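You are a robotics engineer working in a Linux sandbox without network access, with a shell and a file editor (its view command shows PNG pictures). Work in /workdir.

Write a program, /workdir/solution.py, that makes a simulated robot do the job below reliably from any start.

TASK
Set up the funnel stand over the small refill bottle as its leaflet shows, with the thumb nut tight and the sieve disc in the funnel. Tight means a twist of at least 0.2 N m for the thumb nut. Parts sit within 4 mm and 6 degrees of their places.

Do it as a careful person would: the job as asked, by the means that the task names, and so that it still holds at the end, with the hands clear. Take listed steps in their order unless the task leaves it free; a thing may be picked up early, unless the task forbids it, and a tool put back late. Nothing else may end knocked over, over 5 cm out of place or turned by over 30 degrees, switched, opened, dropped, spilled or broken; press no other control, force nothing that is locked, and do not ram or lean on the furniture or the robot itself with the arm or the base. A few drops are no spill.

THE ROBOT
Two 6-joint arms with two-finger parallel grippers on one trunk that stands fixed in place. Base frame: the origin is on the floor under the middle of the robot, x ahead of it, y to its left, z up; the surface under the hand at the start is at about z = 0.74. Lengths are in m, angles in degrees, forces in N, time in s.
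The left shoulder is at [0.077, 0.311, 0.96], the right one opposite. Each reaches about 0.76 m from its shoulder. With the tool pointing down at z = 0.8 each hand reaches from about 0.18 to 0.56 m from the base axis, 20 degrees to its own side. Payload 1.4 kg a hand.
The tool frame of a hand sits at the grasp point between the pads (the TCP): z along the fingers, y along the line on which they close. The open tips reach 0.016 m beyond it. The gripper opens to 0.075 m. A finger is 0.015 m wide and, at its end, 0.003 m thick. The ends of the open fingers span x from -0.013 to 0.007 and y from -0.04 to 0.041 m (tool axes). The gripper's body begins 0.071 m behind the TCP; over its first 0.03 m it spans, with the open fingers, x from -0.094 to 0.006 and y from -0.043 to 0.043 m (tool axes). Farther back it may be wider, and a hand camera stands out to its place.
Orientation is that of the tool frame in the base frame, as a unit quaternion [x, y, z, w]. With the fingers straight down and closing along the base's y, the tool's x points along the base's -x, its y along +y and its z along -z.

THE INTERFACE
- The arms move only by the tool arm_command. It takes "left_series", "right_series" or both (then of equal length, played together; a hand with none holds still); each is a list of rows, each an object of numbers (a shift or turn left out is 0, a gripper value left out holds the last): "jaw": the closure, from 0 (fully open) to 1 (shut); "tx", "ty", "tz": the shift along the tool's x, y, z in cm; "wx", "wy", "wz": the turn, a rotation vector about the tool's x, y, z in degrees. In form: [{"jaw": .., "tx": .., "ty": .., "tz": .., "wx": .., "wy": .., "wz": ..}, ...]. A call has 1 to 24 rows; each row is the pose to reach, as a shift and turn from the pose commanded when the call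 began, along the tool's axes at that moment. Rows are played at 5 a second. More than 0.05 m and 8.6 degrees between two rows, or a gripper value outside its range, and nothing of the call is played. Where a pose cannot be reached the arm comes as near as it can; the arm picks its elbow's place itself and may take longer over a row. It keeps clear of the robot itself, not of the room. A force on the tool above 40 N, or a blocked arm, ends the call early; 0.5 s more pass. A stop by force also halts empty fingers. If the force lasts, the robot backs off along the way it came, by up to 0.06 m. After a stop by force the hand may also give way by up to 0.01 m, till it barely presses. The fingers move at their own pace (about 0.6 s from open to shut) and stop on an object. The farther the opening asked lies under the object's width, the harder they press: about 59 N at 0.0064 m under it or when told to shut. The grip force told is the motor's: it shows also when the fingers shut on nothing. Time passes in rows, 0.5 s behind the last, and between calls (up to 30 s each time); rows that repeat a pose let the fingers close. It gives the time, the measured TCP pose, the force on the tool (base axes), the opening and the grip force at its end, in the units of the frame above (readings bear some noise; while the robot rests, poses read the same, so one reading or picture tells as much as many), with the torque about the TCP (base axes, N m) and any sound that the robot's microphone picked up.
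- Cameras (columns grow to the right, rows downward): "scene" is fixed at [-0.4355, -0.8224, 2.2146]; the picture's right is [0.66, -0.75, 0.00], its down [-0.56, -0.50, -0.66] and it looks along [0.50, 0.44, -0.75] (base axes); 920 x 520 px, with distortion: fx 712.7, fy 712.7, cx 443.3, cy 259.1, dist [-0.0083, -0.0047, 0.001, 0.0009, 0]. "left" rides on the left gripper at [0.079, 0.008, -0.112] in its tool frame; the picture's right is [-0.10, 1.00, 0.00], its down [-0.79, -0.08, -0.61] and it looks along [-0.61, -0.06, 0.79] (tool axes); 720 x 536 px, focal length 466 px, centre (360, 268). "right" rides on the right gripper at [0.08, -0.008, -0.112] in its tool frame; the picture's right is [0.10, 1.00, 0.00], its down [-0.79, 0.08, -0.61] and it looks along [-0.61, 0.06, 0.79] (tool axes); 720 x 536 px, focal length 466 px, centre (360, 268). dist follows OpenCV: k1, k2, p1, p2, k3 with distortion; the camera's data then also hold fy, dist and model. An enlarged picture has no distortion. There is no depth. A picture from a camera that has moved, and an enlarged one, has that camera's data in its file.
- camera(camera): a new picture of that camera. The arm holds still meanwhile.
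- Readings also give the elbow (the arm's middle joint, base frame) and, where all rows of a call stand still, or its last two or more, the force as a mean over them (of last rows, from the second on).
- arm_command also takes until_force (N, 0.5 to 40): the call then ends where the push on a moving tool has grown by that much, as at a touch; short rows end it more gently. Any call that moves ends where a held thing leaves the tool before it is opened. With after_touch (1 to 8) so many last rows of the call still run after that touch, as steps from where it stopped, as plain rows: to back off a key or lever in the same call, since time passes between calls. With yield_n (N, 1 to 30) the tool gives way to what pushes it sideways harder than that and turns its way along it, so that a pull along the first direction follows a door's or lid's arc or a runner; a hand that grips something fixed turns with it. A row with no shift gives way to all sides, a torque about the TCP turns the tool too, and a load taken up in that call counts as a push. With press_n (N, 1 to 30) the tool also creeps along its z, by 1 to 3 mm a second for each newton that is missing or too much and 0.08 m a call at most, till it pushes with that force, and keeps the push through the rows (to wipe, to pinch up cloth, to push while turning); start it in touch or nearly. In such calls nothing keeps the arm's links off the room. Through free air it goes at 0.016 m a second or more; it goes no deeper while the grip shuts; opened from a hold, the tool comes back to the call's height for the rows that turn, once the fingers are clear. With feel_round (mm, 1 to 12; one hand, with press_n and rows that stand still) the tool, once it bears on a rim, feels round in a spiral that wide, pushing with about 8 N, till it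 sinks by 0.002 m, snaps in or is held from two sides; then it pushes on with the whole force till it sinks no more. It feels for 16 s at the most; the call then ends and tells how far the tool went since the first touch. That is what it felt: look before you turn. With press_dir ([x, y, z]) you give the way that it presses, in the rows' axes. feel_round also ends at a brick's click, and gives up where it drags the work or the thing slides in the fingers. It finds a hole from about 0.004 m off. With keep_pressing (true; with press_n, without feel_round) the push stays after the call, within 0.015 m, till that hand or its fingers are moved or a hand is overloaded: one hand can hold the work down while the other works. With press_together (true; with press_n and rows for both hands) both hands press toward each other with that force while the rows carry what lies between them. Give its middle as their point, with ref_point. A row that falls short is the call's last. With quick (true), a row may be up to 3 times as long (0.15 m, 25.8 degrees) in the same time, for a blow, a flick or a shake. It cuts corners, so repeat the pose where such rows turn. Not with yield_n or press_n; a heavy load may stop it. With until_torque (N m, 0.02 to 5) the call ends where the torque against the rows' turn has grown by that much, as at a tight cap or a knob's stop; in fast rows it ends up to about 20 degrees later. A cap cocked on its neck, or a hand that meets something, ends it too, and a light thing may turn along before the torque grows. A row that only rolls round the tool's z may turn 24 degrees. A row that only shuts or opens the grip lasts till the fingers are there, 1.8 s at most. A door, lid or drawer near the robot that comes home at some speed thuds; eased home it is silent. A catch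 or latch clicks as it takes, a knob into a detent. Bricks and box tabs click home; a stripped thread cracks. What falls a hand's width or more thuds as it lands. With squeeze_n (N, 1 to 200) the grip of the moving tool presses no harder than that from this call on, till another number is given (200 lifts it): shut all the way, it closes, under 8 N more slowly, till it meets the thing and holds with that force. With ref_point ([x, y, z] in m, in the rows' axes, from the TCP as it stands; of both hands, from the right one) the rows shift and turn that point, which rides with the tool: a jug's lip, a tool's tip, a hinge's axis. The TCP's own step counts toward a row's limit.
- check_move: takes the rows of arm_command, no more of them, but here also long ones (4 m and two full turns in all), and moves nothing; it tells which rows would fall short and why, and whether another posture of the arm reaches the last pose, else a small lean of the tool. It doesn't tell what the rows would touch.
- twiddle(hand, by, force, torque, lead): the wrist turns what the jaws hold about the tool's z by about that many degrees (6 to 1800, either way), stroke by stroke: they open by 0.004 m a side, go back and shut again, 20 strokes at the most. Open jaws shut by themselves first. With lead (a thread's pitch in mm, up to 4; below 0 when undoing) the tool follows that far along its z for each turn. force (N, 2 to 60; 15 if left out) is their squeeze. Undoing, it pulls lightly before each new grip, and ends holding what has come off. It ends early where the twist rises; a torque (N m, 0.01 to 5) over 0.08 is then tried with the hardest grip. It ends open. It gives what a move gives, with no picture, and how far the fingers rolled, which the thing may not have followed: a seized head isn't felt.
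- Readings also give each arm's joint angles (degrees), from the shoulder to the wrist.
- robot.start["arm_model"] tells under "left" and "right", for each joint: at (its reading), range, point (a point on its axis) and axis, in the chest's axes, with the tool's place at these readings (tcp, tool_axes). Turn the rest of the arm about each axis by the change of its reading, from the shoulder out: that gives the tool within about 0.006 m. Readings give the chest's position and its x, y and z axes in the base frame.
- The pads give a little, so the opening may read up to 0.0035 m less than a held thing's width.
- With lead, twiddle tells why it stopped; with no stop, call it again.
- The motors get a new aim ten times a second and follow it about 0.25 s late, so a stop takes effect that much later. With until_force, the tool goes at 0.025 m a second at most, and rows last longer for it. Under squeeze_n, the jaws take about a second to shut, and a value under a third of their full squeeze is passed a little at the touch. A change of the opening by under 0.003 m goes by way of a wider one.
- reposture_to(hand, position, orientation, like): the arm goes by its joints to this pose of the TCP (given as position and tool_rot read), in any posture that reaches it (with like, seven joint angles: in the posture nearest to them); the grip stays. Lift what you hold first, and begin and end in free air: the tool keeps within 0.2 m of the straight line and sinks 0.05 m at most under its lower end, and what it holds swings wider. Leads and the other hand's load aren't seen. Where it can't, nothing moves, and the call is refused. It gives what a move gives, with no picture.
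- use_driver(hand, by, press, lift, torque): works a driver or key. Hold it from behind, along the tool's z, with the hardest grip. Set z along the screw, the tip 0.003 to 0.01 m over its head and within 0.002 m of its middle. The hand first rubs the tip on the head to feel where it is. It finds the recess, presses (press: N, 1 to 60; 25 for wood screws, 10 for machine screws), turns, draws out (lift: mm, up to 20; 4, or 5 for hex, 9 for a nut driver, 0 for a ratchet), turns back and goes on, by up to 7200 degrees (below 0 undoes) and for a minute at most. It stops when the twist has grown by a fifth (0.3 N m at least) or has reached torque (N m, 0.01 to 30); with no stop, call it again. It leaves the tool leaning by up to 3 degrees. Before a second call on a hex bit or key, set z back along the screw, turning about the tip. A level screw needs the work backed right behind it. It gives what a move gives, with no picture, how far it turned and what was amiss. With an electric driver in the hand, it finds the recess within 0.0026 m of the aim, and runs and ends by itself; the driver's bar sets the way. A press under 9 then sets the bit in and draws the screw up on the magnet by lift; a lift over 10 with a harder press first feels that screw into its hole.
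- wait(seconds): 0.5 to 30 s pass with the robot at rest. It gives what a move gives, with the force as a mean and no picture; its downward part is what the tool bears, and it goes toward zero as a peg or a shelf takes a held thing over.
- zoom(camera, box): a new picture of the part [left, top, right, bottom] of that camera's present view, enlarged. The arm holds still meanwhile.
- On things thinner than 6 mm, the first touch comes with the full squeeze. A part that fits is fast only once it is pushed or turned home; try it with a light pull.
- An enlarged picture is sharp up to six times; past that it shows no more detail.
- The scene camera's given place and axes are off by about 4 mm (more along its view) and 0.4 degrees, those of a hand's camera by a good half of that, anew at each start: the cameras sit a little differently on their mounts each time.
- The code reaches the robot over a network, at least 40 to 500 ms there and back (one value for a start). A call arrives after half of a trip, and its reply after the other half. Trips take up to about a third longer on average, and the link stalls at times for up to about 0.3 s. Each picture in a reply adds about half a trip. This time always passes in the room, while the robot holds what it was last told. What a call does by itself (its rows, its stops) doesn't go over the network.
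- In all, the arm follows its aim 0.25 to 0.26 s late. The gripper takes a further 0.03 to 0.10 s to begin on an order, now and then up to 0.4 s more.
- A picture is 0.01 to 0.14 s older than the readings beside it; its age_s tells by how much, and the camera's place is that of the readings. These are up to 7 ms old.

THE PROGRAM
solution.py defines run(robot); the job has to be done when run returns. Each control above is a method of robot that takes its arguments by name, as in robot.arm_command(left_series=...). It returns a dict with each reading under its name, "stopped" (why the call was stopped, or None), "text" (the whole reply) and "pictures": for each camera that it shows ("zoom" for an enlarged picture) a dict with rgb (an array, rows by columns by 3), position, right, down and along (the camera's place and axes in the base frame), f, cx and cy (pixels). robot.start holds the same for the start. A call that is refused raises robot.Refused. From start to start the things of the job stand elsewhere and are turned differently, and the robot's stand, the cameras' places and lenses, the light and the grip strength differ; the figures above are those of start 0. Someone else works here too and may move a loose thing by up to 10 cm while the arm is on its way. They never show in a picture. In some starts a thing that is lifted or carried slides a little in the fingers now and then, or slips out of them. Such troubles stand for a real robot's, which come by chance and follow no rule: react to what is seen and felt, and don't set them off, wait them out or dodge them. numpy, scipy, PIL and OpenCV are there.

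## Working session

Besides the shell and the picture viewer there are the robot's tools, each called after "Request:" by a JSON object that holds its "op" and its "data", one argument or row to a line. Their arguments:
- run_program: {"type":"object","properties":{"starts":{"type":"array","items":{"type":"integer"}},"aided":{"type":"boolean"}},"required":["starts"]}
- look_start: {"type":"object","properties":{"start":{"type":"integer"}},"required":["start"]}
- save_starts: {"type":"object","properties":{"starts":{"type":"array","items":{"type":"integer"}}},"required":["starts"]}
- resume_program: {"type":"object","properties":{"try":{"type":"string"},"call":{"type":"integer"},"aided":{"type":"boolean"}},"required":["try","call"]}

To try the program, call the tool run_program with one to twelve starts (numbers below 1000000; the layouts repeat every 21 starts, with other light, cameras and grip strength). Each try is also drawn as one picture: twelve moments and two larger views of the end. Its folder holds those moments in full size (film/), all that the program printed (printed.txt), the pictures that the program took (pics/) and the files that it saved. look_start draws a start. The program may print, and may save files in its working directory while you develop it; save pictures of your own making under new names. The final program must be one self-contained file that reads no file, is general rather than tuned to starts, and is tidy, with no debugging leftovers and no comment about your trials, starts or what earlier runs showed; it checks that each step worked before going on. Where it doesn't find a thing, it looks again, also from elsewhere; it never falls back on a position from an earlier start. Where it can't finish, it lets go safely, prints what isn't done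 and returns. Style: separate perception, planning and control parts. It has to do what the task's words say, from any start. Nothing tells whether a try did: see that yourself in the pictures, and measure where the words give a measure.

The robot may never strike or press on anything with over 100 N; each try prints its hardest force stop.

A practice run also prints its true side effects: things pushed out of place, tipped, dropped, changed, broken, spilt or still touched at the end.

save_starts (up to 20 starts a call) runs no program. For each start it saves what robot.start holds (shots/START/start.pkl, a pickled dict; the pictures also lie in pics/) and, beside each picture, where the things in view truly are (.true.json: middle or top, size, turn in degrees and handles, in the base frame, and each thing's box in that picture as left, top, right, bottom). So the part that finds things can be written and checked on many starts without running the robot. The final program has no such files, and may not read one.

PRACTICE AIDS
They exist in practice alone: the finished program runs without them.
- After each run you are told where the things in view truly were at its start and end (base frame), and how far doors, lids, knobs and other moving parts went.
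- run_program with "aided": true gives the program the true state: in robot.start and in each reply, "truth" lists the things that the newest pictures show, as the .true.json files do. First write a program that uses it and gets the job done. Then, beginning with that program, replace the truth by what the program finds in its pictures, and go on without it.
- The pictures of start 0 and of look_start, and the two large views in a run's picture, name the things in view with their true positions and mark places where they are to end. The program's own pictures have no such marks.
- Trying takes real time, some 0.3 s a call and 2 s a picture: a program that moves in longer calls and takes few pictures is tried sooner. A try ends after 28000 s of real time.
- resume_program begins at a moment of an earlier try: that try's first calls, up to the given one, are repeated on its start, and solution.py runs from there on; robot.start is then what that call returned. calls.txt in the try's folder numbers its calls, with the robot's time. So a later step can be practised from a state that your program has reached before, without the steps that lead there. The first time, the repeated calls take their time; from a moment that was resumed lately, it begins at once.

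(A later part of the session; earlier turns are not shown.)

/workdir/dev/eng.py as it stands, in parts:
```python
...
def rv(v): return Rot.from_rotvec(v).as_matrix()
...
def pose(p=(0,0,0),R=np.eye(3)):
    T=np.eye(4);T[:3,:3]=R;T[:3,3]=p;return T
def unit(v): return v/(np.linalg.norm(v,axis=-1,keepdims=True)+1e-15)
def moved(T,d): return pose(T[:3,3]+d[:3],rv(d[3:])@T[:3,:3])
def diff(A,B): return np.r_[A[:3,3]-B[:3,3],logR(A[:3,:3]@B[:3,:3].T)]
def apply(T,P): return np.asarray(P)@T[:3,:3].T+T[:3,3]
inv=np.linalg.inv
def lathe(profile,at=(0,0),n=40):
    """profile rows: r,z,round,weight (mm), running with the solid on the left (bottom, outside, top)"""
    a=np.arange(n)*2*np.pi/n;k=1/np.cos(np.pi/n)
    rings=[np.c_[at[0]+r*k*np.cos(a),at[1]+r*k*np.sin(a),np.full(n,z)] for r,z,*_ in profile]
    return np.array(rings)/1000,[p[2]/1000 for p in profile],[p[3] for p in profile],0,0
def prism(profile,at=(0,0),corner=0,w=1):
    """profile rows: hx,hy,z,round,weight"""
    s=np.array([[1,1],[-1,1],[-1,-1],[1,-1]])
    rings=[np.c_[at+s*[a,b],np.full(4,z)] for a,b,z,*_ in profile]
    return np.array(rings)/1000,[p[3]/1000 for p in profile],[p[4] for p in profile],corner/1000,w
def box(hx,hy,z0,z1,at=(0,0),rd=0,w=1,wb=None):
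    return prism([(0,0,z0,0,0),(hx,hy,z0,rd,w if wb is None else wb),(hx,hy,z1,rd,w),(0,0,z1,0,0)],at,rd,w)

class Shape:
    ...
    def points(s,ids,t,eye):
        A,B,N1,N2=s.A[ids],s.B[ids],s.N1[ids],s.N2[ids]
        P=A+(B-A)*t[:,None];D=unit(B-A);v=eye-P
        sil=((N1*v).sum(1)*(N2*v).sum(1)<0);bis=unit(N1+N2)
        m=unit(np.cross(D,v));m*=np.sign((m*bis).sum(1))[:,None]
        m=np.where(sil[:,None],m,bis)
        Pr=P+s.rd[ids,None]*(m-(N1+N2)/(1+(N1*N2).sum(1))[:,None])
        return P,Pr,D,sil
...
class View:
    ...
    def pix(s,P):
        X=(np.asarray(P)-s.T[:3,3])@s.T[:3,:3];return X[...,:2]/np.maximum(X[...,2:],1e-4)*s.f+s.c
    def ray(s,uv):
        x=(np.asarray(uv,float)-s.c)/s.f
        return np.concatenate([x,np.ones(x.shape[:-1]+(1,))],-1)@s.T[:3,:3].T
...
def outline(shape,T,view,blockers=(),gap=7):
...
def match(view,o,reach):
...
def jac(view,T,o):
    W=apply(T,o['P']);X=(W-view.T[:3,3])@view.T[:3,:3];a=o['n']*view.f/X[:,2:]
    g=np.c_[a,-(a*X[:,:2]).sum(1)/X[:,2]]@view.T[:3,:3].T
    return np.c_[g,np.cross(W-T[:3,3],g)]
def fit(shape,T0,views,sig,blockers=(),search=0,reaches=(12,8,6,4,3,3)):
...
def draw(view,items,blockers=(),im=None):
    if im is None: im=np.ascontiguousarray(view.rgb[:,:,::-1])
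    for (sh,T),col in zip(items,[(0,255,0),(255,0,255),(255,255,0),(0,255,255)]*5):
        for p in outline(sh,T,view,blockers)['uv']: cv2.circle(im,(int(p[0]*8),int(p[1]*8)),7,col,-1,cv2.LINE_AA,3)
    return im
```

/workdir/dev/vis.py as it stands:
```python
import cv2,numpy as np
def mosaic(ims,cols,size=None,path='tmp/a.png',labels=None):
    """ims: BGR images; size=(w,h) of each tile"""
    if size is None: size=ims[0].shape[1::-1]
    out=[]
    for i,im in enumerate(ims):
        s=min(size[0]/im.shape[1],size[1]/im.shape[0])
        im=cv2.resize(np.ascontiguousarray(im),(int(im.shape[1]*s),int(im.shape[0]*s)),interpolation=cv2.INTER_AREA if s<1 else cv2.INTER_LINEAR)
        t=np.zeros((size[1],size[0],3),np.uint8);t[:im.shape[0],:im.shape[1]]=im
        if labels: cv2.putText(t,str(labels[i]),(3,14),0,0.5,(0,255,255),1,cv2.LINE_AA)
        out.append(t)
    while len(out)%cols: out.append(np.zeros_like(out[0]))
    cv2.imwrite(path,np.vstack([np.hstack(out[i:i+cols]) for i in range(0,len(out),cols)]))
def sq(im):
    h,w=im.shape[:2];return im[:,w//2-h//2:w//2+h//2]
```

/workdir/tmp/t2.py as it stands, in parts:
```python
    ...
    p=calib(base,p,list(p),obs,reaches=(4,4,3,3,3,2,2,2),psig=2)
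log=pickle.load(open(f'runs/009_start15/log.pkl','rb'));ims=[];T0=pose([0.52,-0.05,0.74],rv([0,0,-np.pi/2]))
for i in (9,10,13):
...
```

View /workdir/tmp/a.png

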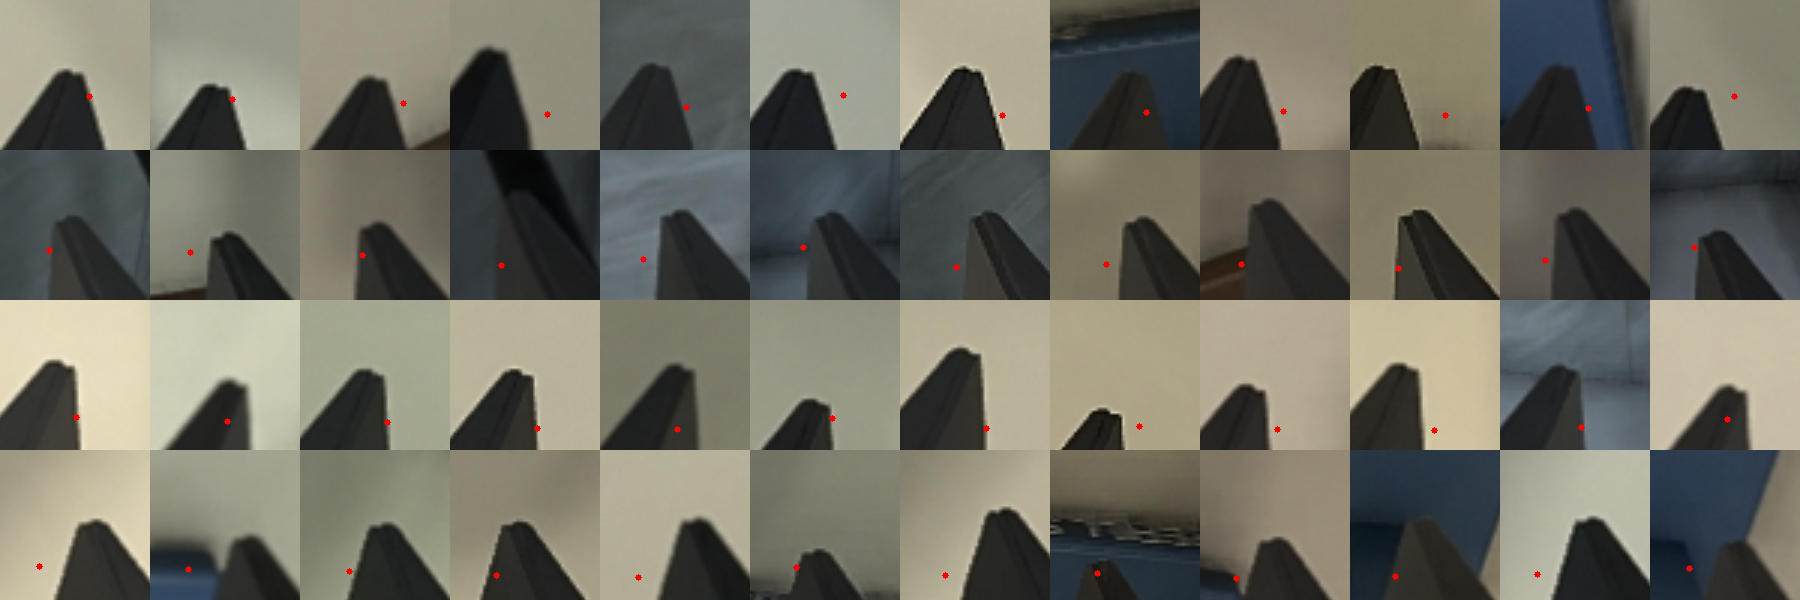

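Request:
{"op": "run_program", "data": {
  "starts": [19],
  "aided": true
}}

```text
start 19: the program ran to its end; ended at 73 s after 81 calls; force stops 0; side effects: none; picture: runs/010_start19/film.png
truly, at the start (base frame, m): drip cup middle [0.406, 0.113, 0.749], turned -76.0 degrees; small refill bottle middle [0.364, -0.181, 0.802], turned -175.0 degrees; square post middle [0.539, 0.119, 0.849], turned -107.0 degrees; ring arm middle [0.285, 0.169, 0.746], turned 127.0 degrees; small orange funnel middle [0.391, 0.249, 0.779], turned -50.0 degrees; sieve disc middle [0.527, -0.363, 0.755], turned 111.0 degrees; thumb nut middle [0.234, -0.074, 0.747], turned -88.0 degrees; funnel holder middle [0.553, 0.167, 0.78], turned -107.0 degrees; funnel stand base middle [0.47, -0.05, 0.774], turned -90.0 degrees
truly, at the end (base frame, m): drip cup middle [0.406, 0.113, 0.749], turned -76.0 degrees; small refill bottle middle [0.364, -0.181, 0.802], turned -175.0 degrees; square post middle [0.539, 0.119, 0.849], turned -107.0 degrees; ring arm middle [0.285, 0.169, 0.746], turned 127.0 degrees; small orange funnel middle [0.391, 0.249, 0.779], turned -50.0 degrees; sieve disc middle [0.527, -0.363, 0.755], turned 111.0 degrees; thumb nut middle [0.234, -0.074, 0.747], turned -88.0 degrees; funnel holder middle [0.553, 0.167, 0.78], turned -107.0 degrees
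```

```bash
cd /workdir && python3 -c "
import sys;sys.path.insert(0,'dev')
from vis import *
import pickle
J=pickle.load(open(f'runs/010_start19/jaws.pkl','rb'))
print([(j['hand'],j['jaw'],j['w']) for j in J])
g=lambda im:(255*(im[:,:,::-1]/255.)**0.55).astype(np.uint8)
mosaic([g(J[i][k]['rgb']) for i,k in ((0,'cam'),(4,'cam'),(2,'zoom'),(4,'zoom'))],2)
log=pickle.load(open(f'runs/010_start19/log.pkl','rb'))
print([(i,l['k']) for i,l in enumerate(log)])
mosaic([sq(l['zoom']['rgb'][::-1,::-1,::-1]) for l in log],6,(270,270),labels=range(len(log)),path='tmp/b.png')"
```

```text
[('right', 0, 0.0751), ('right', 0.25, 0.056), ('right', 0.5, 0.0382), ('right', 0.75, 0.0191), ('right', 1, 0.0), ('right', 0, 0.0743), ('left', 0, 0.0751), ('left', 0.25, 0.0559), ('left', 0.5, 0.0377), ('left', 0.75, 0.0191), ('left', 1, 0.0), ('left', 0, 0.0747)]
[(0, 'seat'), (1, 'seat'), (2, 'seat'), (3, 'base'), (4, 'base'), (5, 'base'), (6, 'socket'), (7, 'socket'), (8, 'nut'), (9, 'nut'), (10, 'nut'), (11, 'top'), (12, 'holder'), (13, 'holder')]
```

View /workdir/tmp/a.png

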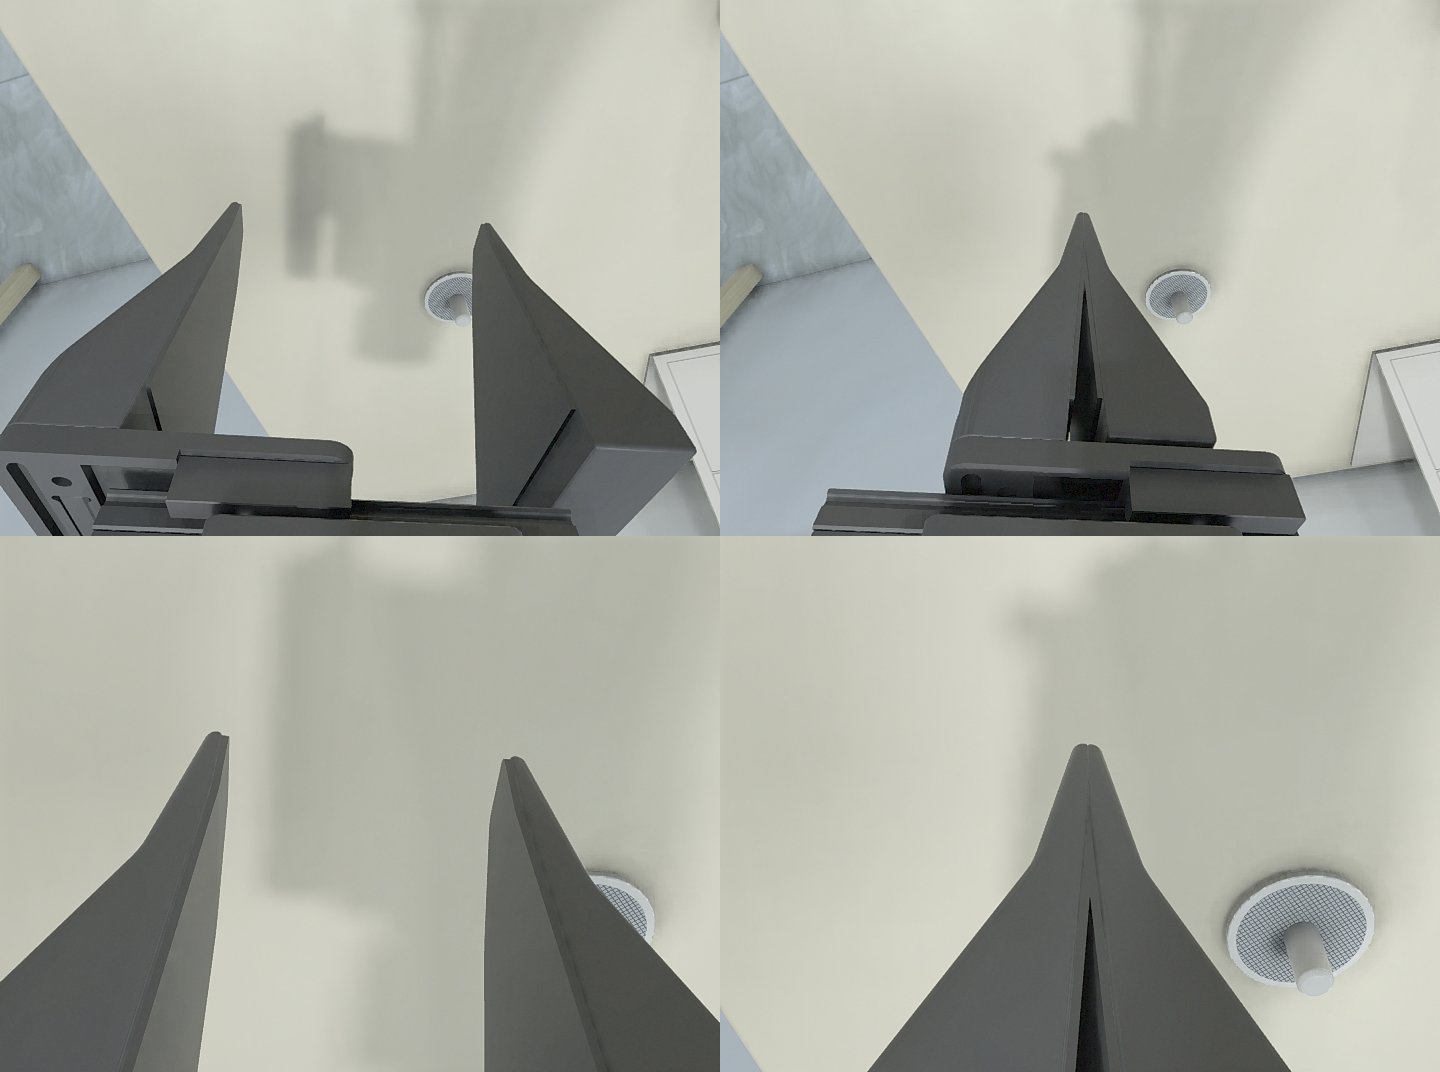

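View /workdir/tmp/b.png

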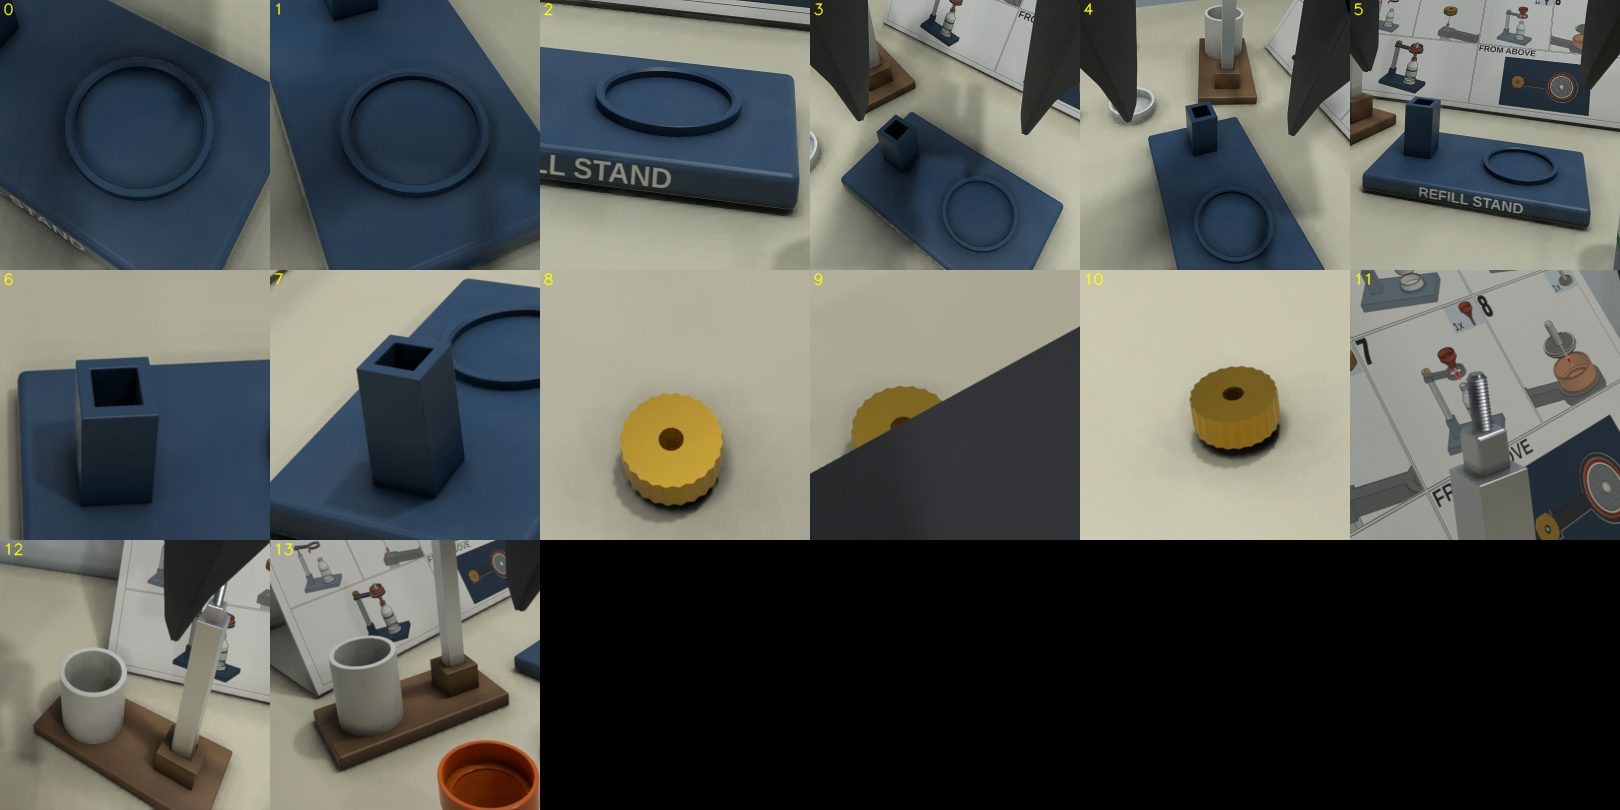

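```bash
cd /workdir && cat > tmp/t4.py <<'EOF'
import sys;sys.path.insert(0,'dev')
from shapes0 import *
import pickle
from scipy.optimize import least_squares
np.set_printoptions(precision=1,suppress=True,linewidth=200)
J=pickle.load(open(f'runs/010_start19/jaws.pkl','rb'))
def tri(obs):
    def res(P):
        r=[]
        for i,sg,uv in obs:
            v=View(J[i]['cam']);r+=list(v.pix(apply(J[i]['T'],[P[0],sg*(P[1]+J[i]['w']/2),P[2]]))-uv)
        return r
    s=least_squares(res,[0,0,0]);print(s.x*1000,np.abs(s.fun).max())
tri([(0,-1,(237,203)),(0,1,(485,224)),(4,1,(364,212))])
tri([(0,-1,(192,252)),(0,1,(527,274)),(4,-1,(340,265)),(4,1,(390,270))])
tri([(0,-1,(60,356)),(0,1,(672,414)),(4,-1,(250,384)),(4,1,(488,404))])
tri([(0,1,(695,451)),(4,1,(495,444))])
tri([(0,-1,(243,232)),(0,1,(473,255))])
tri([(0,1,(577,409)),(0,-1,(148,386)),(4,1,(380,399))])
tri([(0,1,(597,446)),(4,1,(388,440))])
tri([(0,-1,(351,447)),(4,-1,(562,456))])
tri([(0,-1,(181,452)),(4,-1,(410,462))])
v=View(J[0]['cam'],inv(J[0]['T'])@View(J[0]['cam']).T)
for uv,y in (((215,431),-1),((235,310),-1),((476,505),1),((474,380),1)):
    d=v.ray(uv);print((v.T[:3,3]+d*(y*0.0375-v.T[1,3])/d[1])*1000)
EOF
python3 tmp/t4.py
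```

```text
[ 6.2  0.2 10.1] 1.1353105616946664
[  5.3   6.6 -14.7] 4.081237125898383
[  6.4  22.3 -55.1] 15.297994841887203
[  6.4  23.1 -64.9] 2.0355066666508037
[-6.6 -0.1 12.4] 2.34977800254552
[  8.3   2.2 -58.6] 1.5495683842353856
[  7.4   3.6 -65.9] 2.844701405688795
[  6.1 -34.8 -67. ] 1.2520812295390442
[  7.2  -7.1 -70.2] 0.93801820444736
[-40.2 -37.5 -36.6]
[-23.6 -37.5  -4.8]
[-51.1  37.5 -48.5]
[-31.2  37.5 -20.2]
```

```bash
cd /workdir && cat > dev/shapes0.py <<'EOF'
from eng import *
def base(p):
    return Shape(box(95,55,p['z0'],p['h'],rd=p['rd'],wb=-0.3),
      lathe([(p['ro'],p['h']-1,0,0),(p['ro'],p['h'],0,.3),(p['ro'],p['rh'],0.1,1),(p['ri'],p['rh'],0.1,1),(p['ri'],p['h'],0,.3),(p['ri'],p['h']-1,0,0)],(p['cx'],0)),
      prism([(p['so'],p['so'],p['h']-1,0,0),(p['so'],p['so'],p['h'],0,.3),(p['so'],p['so'],p['sh'],p['srd'],1),(p['si'],p['si'],p['sh'],0,1),(p['si'],p['si'],p['h'],0,0),(0,0,p['h'],0,0)],(p['sx'],0),p['srd']))
BASE=dict(z0=1,h=18,rd=3,ro=33,ri=29.7,rh=22,cx=35,so=13.2,si=8.4,sh=68,sx=-60,srd=0.5)
def cup(p): return Shape(lathe([(0,0,0,0),(29,0,p['rb'],-.4),(29,p['h'],p['rd'],1),(p['ri'],p['h'],p['rd'],1),(p['ri'],p['fl'],0,.5),(0,p['fl'],0,0)]))
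CUP=dict(rb=1,h=18,rd=.4,ri=26.3,fl=2.5)
def bottle(p): return Shape(lathe([(0,0,0,0),(25,0,p['rb'],-.4),(25,p['a'],0,1.5),(25,p['b'],0,1.5),(25,p['c'],0,1.5),(25,p['d'],0,1.5),(25,p['sh'],0,0),(p['rn'],p['nz'],0,0),(p['rn'],p['h'],.3,.6),(p['ri'],p['h'],0,0),(p['ri'],100,0,0),(0,100,0,0)]))
BOTTLE=dict(rb=4,a=26,b=31,c=55,d=60,sh=86,rn=12,nz=108,h=125,ri=10.5)
def sieve(p): return Shape(lathe([(0,0,0,0),(25,0,p['rd'],-.4),(25,p['t'],p['rd'],1),(p['rm'],p['t'],0,1),(p['rk'],p['t'],0,.3),(p['rk'],p['h'],p['kd'],0),(0,p['h'],0,0)]))
SIEVE=dict(rd=.8,t=4,rm=21.8,rk=6,h=30,kd=2)
def nut(p): return Shape(lathe([(0,0,0,0),(8,0,0,0),(8,p['z'],0,0),(p['r'],p['z'],0,-.7),(p['r'],14,0,1),(p['ri'],14,0,1),(p['ri'],1,0,0),(0,1,0,0)],n=24))
NUT=dict(z=3,r=13.2,ri=3)
def funnel(p): return Shape(lathe([(0,0,0,0),(p['r0'],0,.5,-.5),(p['r1'],p['z1'],0,0),(p['r2'],p['z2'],0,0),(29,p['z2'],.5,-1),(29,p['h'],p['rd'],1),(p['ri'],p['h'],p['rd'],1),(p['ri'],p['zl'],0,.3),(p['rl'],p['zl'],0,.6),(p['rl'],p['zl']-2,0,0),(3,32,0,0),(0,32,0,0)]))
FUNNEL=dict(r0=4.5,r1=6,z1=30,r2=22,z2=62,h=79,rd=.4,ri=26,zl=65,rl=20)
def arm(p): return Shape(prism([(p['hi'],p['hi'],1,0,0),(p['hi'],p['hi'],0,0,.5),(p['ho'],p['ho'],0,p['rd'],-.5),(p['ho'],p['ho'],12,p['rd'],1),(p['hi'],p['hi'],12,0,1),(p['hi'],p['hi'],1,0,0)],corner=p['rd']),
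    box(27,p['sw'],p['s0'],p['s1'],at=(37,0),rd=p['rd'],wb=-.5),
    lathe([(p['ri'],p['r0']+1,0,0),(p['ri'],p['r0'],0,-.7),(34,p['r0'],p['rd'],-.5),(34,p['r1'],p['rd'],1),(p['ri'],p['r1'],p['rd'],1),(p['ri'],p['r0']+1,0,0)],(p['cx'],0)))
ARM=dict(hi=5.3,ho=13,rd=.5,sw=8,s0=1,s1=11,ri=25,r0=1,r1=11,cx=95)
def post(p): return Shape(box(8,8,0,p['h'],rd=p['rd']),box(p['t'],p['t'],p['h']-1,p['th'],rd=p['trd']),lathe([(p['r'],p['th']-1,0,0),(p['r'],190,p['tip'],0),(0,190,0,0)],n=16))
POST=dict(h=162,rd=.4,t=4.8,th=173,trd=1,r=3,tip=1.5)
def holder(p): return Shape(box(85,40,0,p['h'],rd=p['rd'],wb=-.3),
    prism([(p['bx'],p['bx'],p['h']-1,0,0),(p['bx'],p['bx'],p['h'],0,.5),(p['bx'],p['bx'],p['bh'],.5,1),(p['bi'],p['bi'],p['bh'],0,.5),(p['bi'],p['bi'],14,0,0),(0,0,14,0,0)],(50,0),.5),
    lathe([(p['ro'],p['h']-1,0,0),(p['ro'],p['h'],0,1),(p['ro'],80,.5,1),(p['ri'],80,.5,1),(p['ri'],15,0,0),(0,15,0,0)],(p['cx'],0)))
HOLDER=dict(h=12,rd=2,bx=18,bh=38,bi=9.5,ro=30,ri=25,cx=-45)
def fingers(p,w):
    out=[]
    for sg in (1,-1):
        R=[]
        for yo,zf,xb,zb in ((0,-66,p['x0'],-66),(p['y0'],-66,p['x0'],-66),(p['y1'],p['z1'],p['x1'],-40),(p['y2'],p['z2'],p['x2'],-12),(p['y3'],p['z3'],p['x3'],p['zb']),(0,p['z3'],p['x3'],p['zb'])):
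            r=np.array([[p['xf'],0,zf],[p['xf'],yo,zf],[xb,min(yo,2),zb],[xb,0,zb]])/1000+[0,w/2,0]
            R.append(r if sg>0 else r[::-1]*[1,-1,1])
        out.append((np.array(R),[0]*6,[0]*6,0,0))
    return Shape(*out)
FING=dict(xf=6.3,x0=-70,y0=23,y1=22.3,z1=-55,x1=-43,y2=6.6,z2=-14.7,x2=-26,y3=1.3,z3=10,x3=-6.6,zb=13)
BODY=Shape(box(52,75,-105,-61,at=(-44,0)))
def calib(mk,p,free,obs,reaches=(10,8,6,4,3,3,3),sig=(.03,.03,.03,.1,.1,.1),psig=1.0,pull=False):
    """obs: list of [[(view,blockers,args)],T,(T0)]"""
    p=dict(p);p0=dict(p);Pi=np.diag(1/np.array(sig)**2)
    for reach in reaches:
        blocks=[];cache={}
        for ob in obs:
            rows=[];T=ob[1]
            for v,bl,args in ob[0]:
                if args not in cache: cache[args]=mk(p,*args),[mk({**p,k:p[k]+0.02},*args) for k in free]
                sh,alt=cache[args]
                o=outline(sh,T,v,bl)
                if not len(o['w']): continue
                off,st=match(v,o,reach);J=jac(v,T,o);eye=apply(inv(T),v.T[:3,3])
                K=np.array([((v.pix(apply(T,a.points(o['ids'],o['t'],eye)[1]))-o['uv'])*o['n']).sum(1)/0.02 for a in alt]).T
                K[abs(K).max(1)>40]=0;rows.append((J,K,off,st*o['w'],off.copy()))
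            blocks.append([np.concatenate(x) for x in zip(*rows)]+[diff(ob[2],T) if pull else np.zeros(6)])
        for it in range(6):
            S=np.eye(len(free))/psig**2;b=np.array([p0[k]-p[k] for k in free])/psig**2;keep=[]
            for B in blocks:
                J,K,off,w0,r,e=B;w=w0/(1+(r/(reach*(0.5 if it<2 else 0.3)))**2)**2/4
                Hi=inv(J.T*w@J+Pi);C=J.T*w@K;g=J.T*w@off+Pi@e
                S+=K.T*w@K-C.T@Hi@C;b+=K.T*w@off-C.T@Hi@g;keep.append((Hi,C,g))
            dp=np.linalg.solve(S,b);ds=[Hi@(g-C@dp) for Hi,C,g in keep]
            for B,d in zip(blocks,ds): B[4]=B[2]-B[0]@d-B[1]@dp
        for k,x in zip(free,dp): p[k]+=x
        for ob,d in zip(obs,ds): ob[1]=moved(ob[1],d)
    print(' '.join(f'{k}={p[k]:.2f}~{s:.2f}' for k,s in zip(free,np.sqrt(np.diag(inv(S))))),'med|r|',np.median(np.abs(np.concatenate([B[4] for B in blocks]))).round(2))
    return p
EOF
cat > tmp/t5.py <<'EOF'
import sys;sys.path.insert(0,'dev')
from shapes0 import *
from vis import *
import pickle
np.set_printoptions(precision=2,suppress=True,linewidth=200)
J=pickle.load(open(f'runs/010_start19/jaws.pkl','rb'));obs=[]
def tv(c,T):
    v=View(c);v.T=inv(T)@v.T;return v
for h in ('left','right'):
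    obs.append([[(tv(j[k],j['T']),[(BODY,np.eye(4))],(j['w'],)) for j in J if j['hand']==h for k in ('cam','zoom') if j[k] is not None],np.eye(4),np.eye(4)])
sig=[.0015]*3+[.003]*3
p=calib(fingers,FING,list(FING),obs,reaches=(16,12,8,6,4,3,3),sig=sig,psig=5,pull=True)
for s in range(30):
    d=pickle.load(open(f'shots/{s}/start.pkl','rb'))
    for a in ('left','right'):
        T=pose(d[a+'_position'],Rot.from_quat(d[a+'_tool_rot']).as_matrix());v=tv(d['pictures'][a],T)
        w=round(d[a+'_grip_width'],4)
        F,H,sc=fit(fingers(p,w),np.eye(4),[v],sig,[(BODY,np.eye(4))],search=0.005,reaches=(6,4,3,3))
        if sc>0.7: obs.append([[(v,[(BODY,np.eye(4))],(w,))],F,np.eye(4)])
print(len(obs))
p=calib(fingers,p,list(FING),obs,reaches=(4,3,3,3,3),sig=sig,psig=5,pull=True)
D=np.array([diff(o[1],np.eye(4)) for o in obs]);print(D.mean(0)*1000,D.std(0)*1000)
print({k:round(float(x),2) for k,x in p.items()})
mosaic([draw(v,[(fingers(p,*a),o[1])],bl) for o,i in ((obs[0],0),(obs[1],4),(obs[1],7),(obs[9],0)) for v,bl,a in [o[0][i]]],2)
EOF
python3 tmp/t5.py
```

```text
xf=8.48~0.99 x0=-70.03~4.99 y0=23.38~0.29 y1=23.37~0.26 z1=-58.24~0.59 x1=-39.31~1.40 y2=6.38~0.11 z2=-17.76~0.42 x2=-24.64~1.02 y3=1.38~0.89 z3=10.01~4.92 x3=-6.07~3.09 zb=12.60~4.02 med|r| 0.8
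53
xf=9.03~0.22 x0=-69.83~4.98 y0=23.20~0.14 y1=23.37~0.12 z1=-57.38~0.25 x1=-41.10~0.40 y2=6.26~0.08 z2=-16.66~0.25 x2=-24.20~0.26 y3=1.43~0.89 z3=10.02~4.92 x3=-6.09~2.97 zb=12.62~4.03 med|r| 0.28
[-0.   -0.    0.13 -0.05 -0.1   0.01] [2.06 1.5  1.3  0.92 0.53 0.43]
{'xf': 9.03, 'x0': -69.83, 'y0': 23.2, 'y1': 23.37, 'z1': -57.38, 'x1': -41.1, 'y2': 6.26, 'z2': -16.66, 'x2': -24.2, 'y3': 1.43, 'z3': 10.02, 'x3': -6.09, 'zb': 12.62}
```

View /workdir/tmp/a.png

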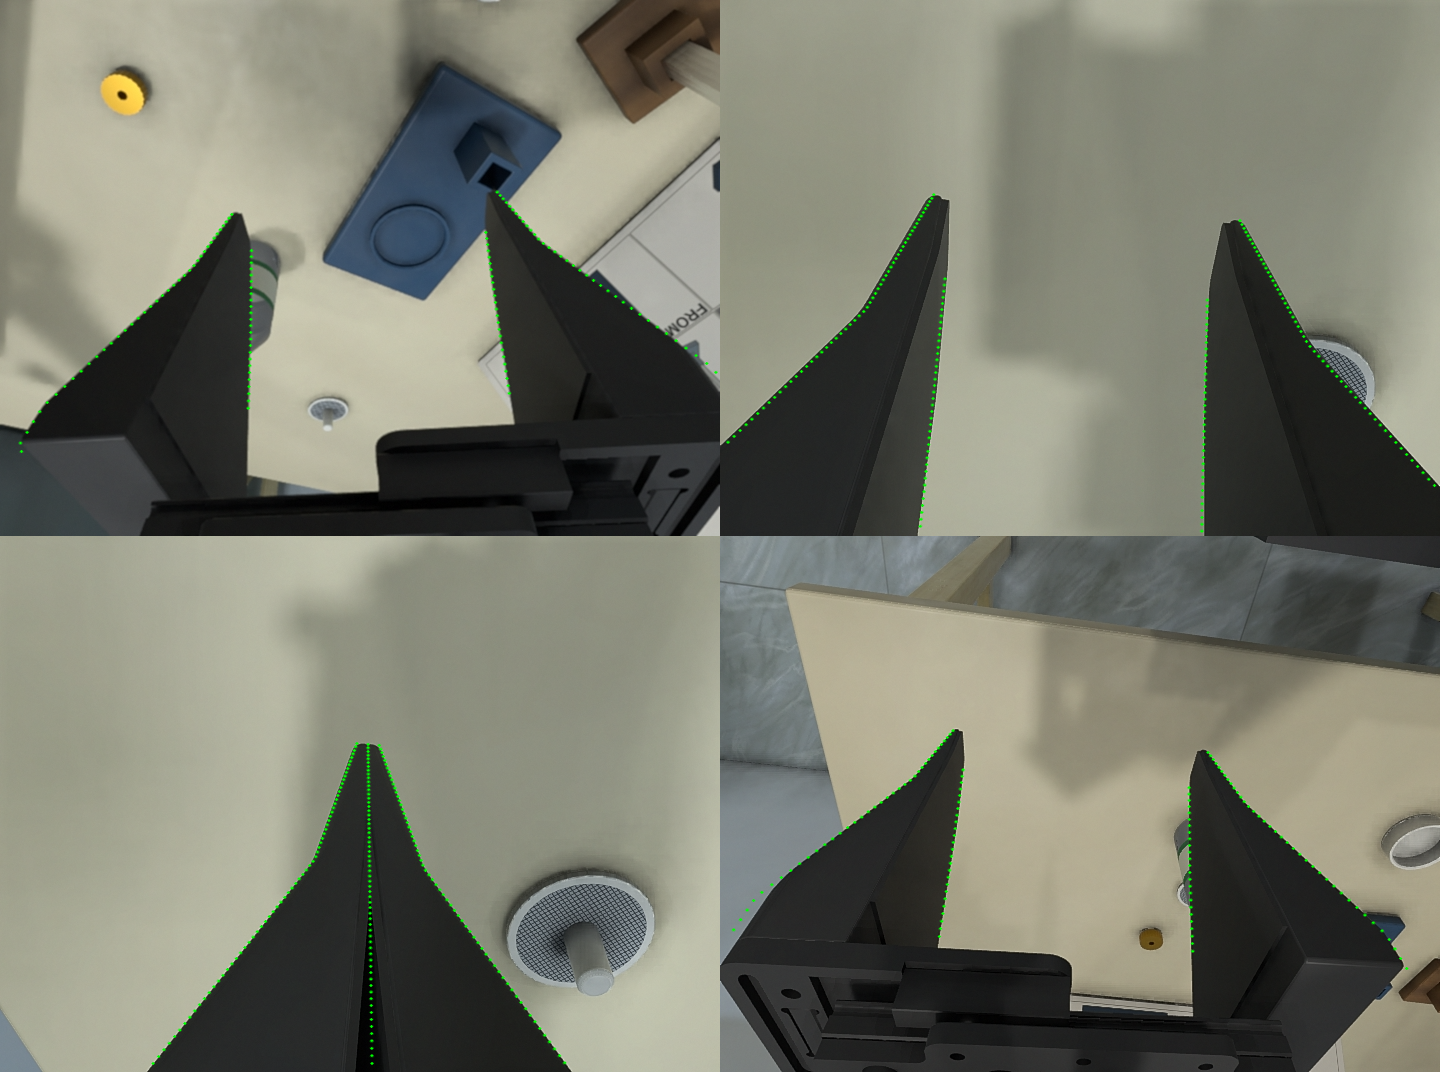

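```bash
cd /workdir && cat >> dev/eng.py <<'EOF'
class Wire:
    def __init__(s,*lines):
        s.A=np.vstack([l[:-1] for l in lines]);s.B=np.vstack([l[1:] for l in lines]);s.w=np.ones(len(s.A))
    def points(s,ids,t,eye):
        P=s.A[ids]+(s.B[ids]-s.A[ids])*t[:,None];return P,P,unit(s.B[ids]-s.A[ids]),np.ones(len(ids),bool)
    def select(s,eye,step):
        n=np.maximum(2,np.round(np.linalg.norm(s.B-s.A,axis=1)/step)).astype(int)
        return np.repeat(np.arange(len(n)),n),(np.arange(n.sum())-np.repeat(np.cumsum(n)-n,n)+0.5)/np.repeat(n,n)
    def hides(s,eye,P): return np.zeros(len(P),bool)
EOF
cat >> dev/shapes0.py <<'EOF'
def wire(p,w):
    l=np.array([[p['x1'],p['y1'],-45],[p['x2'],p['y2'],p['z2']],[p['x3'],p['y3'],p['z3']],[p['x3'],p['g'],p['z3']],[p['x4'],p['g'],p['z4']],[p['x5'],p['g'],-8],[p['x6'],p['g'],-35]])/1000+[0,w/2,0]
    return Wire(l,l*[1,-1,1]) if w>0.01 else Wire(l[:4],l[:4]*[1,-1,1])
WIRE=dict(x1=7,y1=18,x2=7,y2=6.4,z2=-16,x3=6.5,y3=1.5,z3=10.5,g=0,x4=-6.6,z4=13,x5=-22,x6=-38)
def finger_block(w):
    out=[]
    for sg in (1,-1):
        R=[]
        for yo,z,xb in ((None,-66,-62),(25,-66,-62),(25,-55,-54),(8,-15,-29),(3,14.5,-8),(None,14.5,-8)):
            r=np.array([[8,-1,z],[8,yo,z],[xb,yo,z],[xb,-1,z]]) if yo else np.array([[0,0,z]]*4)
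            r=r/1000+[0,w/2,0];R.append(r if sg>0 else r[::-1]*[1,-1,1])
        out.append((np.array(R),[0]*6,[0]*6,0,0))
    return Shape(*out,box(52,75,-105,-61,at=(-44,0)))
EOF
sed -i 's/fingers/wire/g; s/FING/WIRE/g' tmp/t5.py; python3 tmp/t5.py
cat > tmp/t6.py <<'EOF'
import sys;sys.path.insert(0,'dev')
from shapes0 import *
from vis import *
import pickle,json
A=pickle.load(open(f'runs/009_start15/log.pkl','rb'));B=pickle.load(open(f'runs/010_start19/log.pkl','rb'))
FB=finger_block(0.075);sig=[.03]*3+[.1]*3
def TT(tr,k):
    t=tr[k];R=rv([0,0,np.radians(t['yaw'])]);p=np.array([*t['centre'][:2],t['foot_top_z'][0]])
    if k=='arm': p-=R@[0.058,0,0]
    return pose(p,R)
def scene(s,k): return [(View(c),TT(tr,k.replace('top','post'))) for kk,c,tr in pickle.load(open(f'runs/005_start{s}/log.pkl','rb')) if kk==k][0]
jobs=dict(base=(base,BASE,[B[i] for i in range(8)],[]),cup=(cup,CUP,A[6:9],[(12,'cup'),(19,'cup'),(15,'cup')]),bottle=(bottle,BOTTLE,A[0:3],[(12,'bottle'),(15,'bottle')]),
 disc=(sieve,SIEVE,A[3:6],[(12,'disc'),(15,'disc')]),nut=(nut,NUT,[B[8],B[10]],[(15,'nut'),(19,'nut')]),funnel=(funnel,FUNNEL,A[16:19],[(12,'funnel'),(19,'funnel')]),
 arm=(arm,ARM,A[14:16],[(12,'arm')]),post=(post,POST,[A[19],B[11],A[20]],[(12,'top'),(12,'post'),(15,'post')]),holder=(holder,HOLDER,B[12:14],[]))
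ims=[]
for k in sys.argv[1:]:
    mk,p,logs,sc=jobs[k];obs=[]
    for l in logs:
        v=View(l['cam']);z=View(l['zoom']);bl=[(FB,l['T'])];T0=TT(l['tr'],k)
        if k=='post':
            Th=TT(l['tr'],'holder');F,_,s=fit(holder(HOLDER),Th,[v],sig,bl,search=0.04,reaches=(16,12,12,8,6,4,3,3))
            if s>0.5: T0=F@inv(Th)@T0
            bl=bl+[(holder(HOLDER),T0@inv(TT(l['tr'],k))@Th)]
        T,H,s=fit(mk(p),T0,[v],sig,bl,search=0.04 if k!='post' else 0.015,reaches=(12,12,8,6,4,3,3))
        T,H,s2=fit(mk(p),T,[z,v],sig,bl,reaches=(12,8,6));obs.append([[(z,bl,()),(v,bl,())],T])
    for s,kk in sc:
        z,T0=scene(s,kk);T,H,s=fit(mk(p),T0,[z],[.01]*3+[.01]*3,search=0.015);obs.append([[(z,(),())],T])
    print(k,end=' ');p=calib(mk,p,list(p),obs,reaches=(12,10,8,6,6,4,4,3,3),sig=[.005]*3+[.02]*3,psig=2)
    ims+=[sq(draw(o[0][0][0],[(mk(p),o[1])],o[0][0][1])) for o in obs[:4]]
mosaic(ims,4,(450,450),path='tmp/b.png')
EOF
python3 tmp/t6.py base cup bottle
```

```text
x1=10.38~0.98 y1=16.31~0.34 x2=8.70~0.95 y2=6.20~0.09 z2=-18.28~0.82 x3=5.89~0.95 y3=2.90~0.08 z3=12.43~0.79 g=0.11~0.05 x4=-5.62~0.98 z4=12.50~0.80 x5=-22.06~1.09 x6=-37.05~1.11 med|r| 0.53
57
x1=9.04~0.23 y1=18.02~0.16 x2=8.82~0.22 y2=6.22~0.07 z2=-16.39~0.28 x3=6.76~0.23 y3=2.63~0.07 z3=13.18~0.27 g=-0.12~0.04 x4=-4.82~0.28 z4=13.22~0.29 x5=-21.52~0.33 x6=-37.94~0.35 med|r| 0.22
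[-0.    0.07  0.09 -0.08  0.01  0.  ] [2.22 1.54 1.68 1.57 0.55 0.92]
{'x1': 9.04, 'y1': 18.02, 'x2': 8.82, 'y2': 6.22, 'z2': -16.39, 'x3': 6.76, 'y3': 2.63, 'z3': 13.18, 'g': -0.12, 'x4': -4.82, 'z4': 13.22, 'x5': -21.52, 'x6': -37.94}
base z0=1.81~0.88 h=17.62~0.88 rd=3.03~0.25 ro=33.20~0.05 ri=29.79~0.05 rh=21.84~0.87 cx=34.77~0.07 so=13.16~0.06 si=8.31~0.06 sh=67.96~0.87 sx=-60.19~0.09 srd=0.30~0.22 med|r| 0.44
cup rb=2.14~1.02 h=17.78~0.68 rd=1.04~0.18 ri=25.68~0.07 fl=2.43~0.71 med|r| 0.58
bottle rb=2.95~0.93 a=27.75~0.63 b=34.15~0.63 c=61.03~0.64 d=61.04~0.64 sh=83.07~0.66 rn=12.50~0.06 nz=103.67~0.74 h=122.48~0.65 ri=11.34~0.10 med|r| 0.24
```

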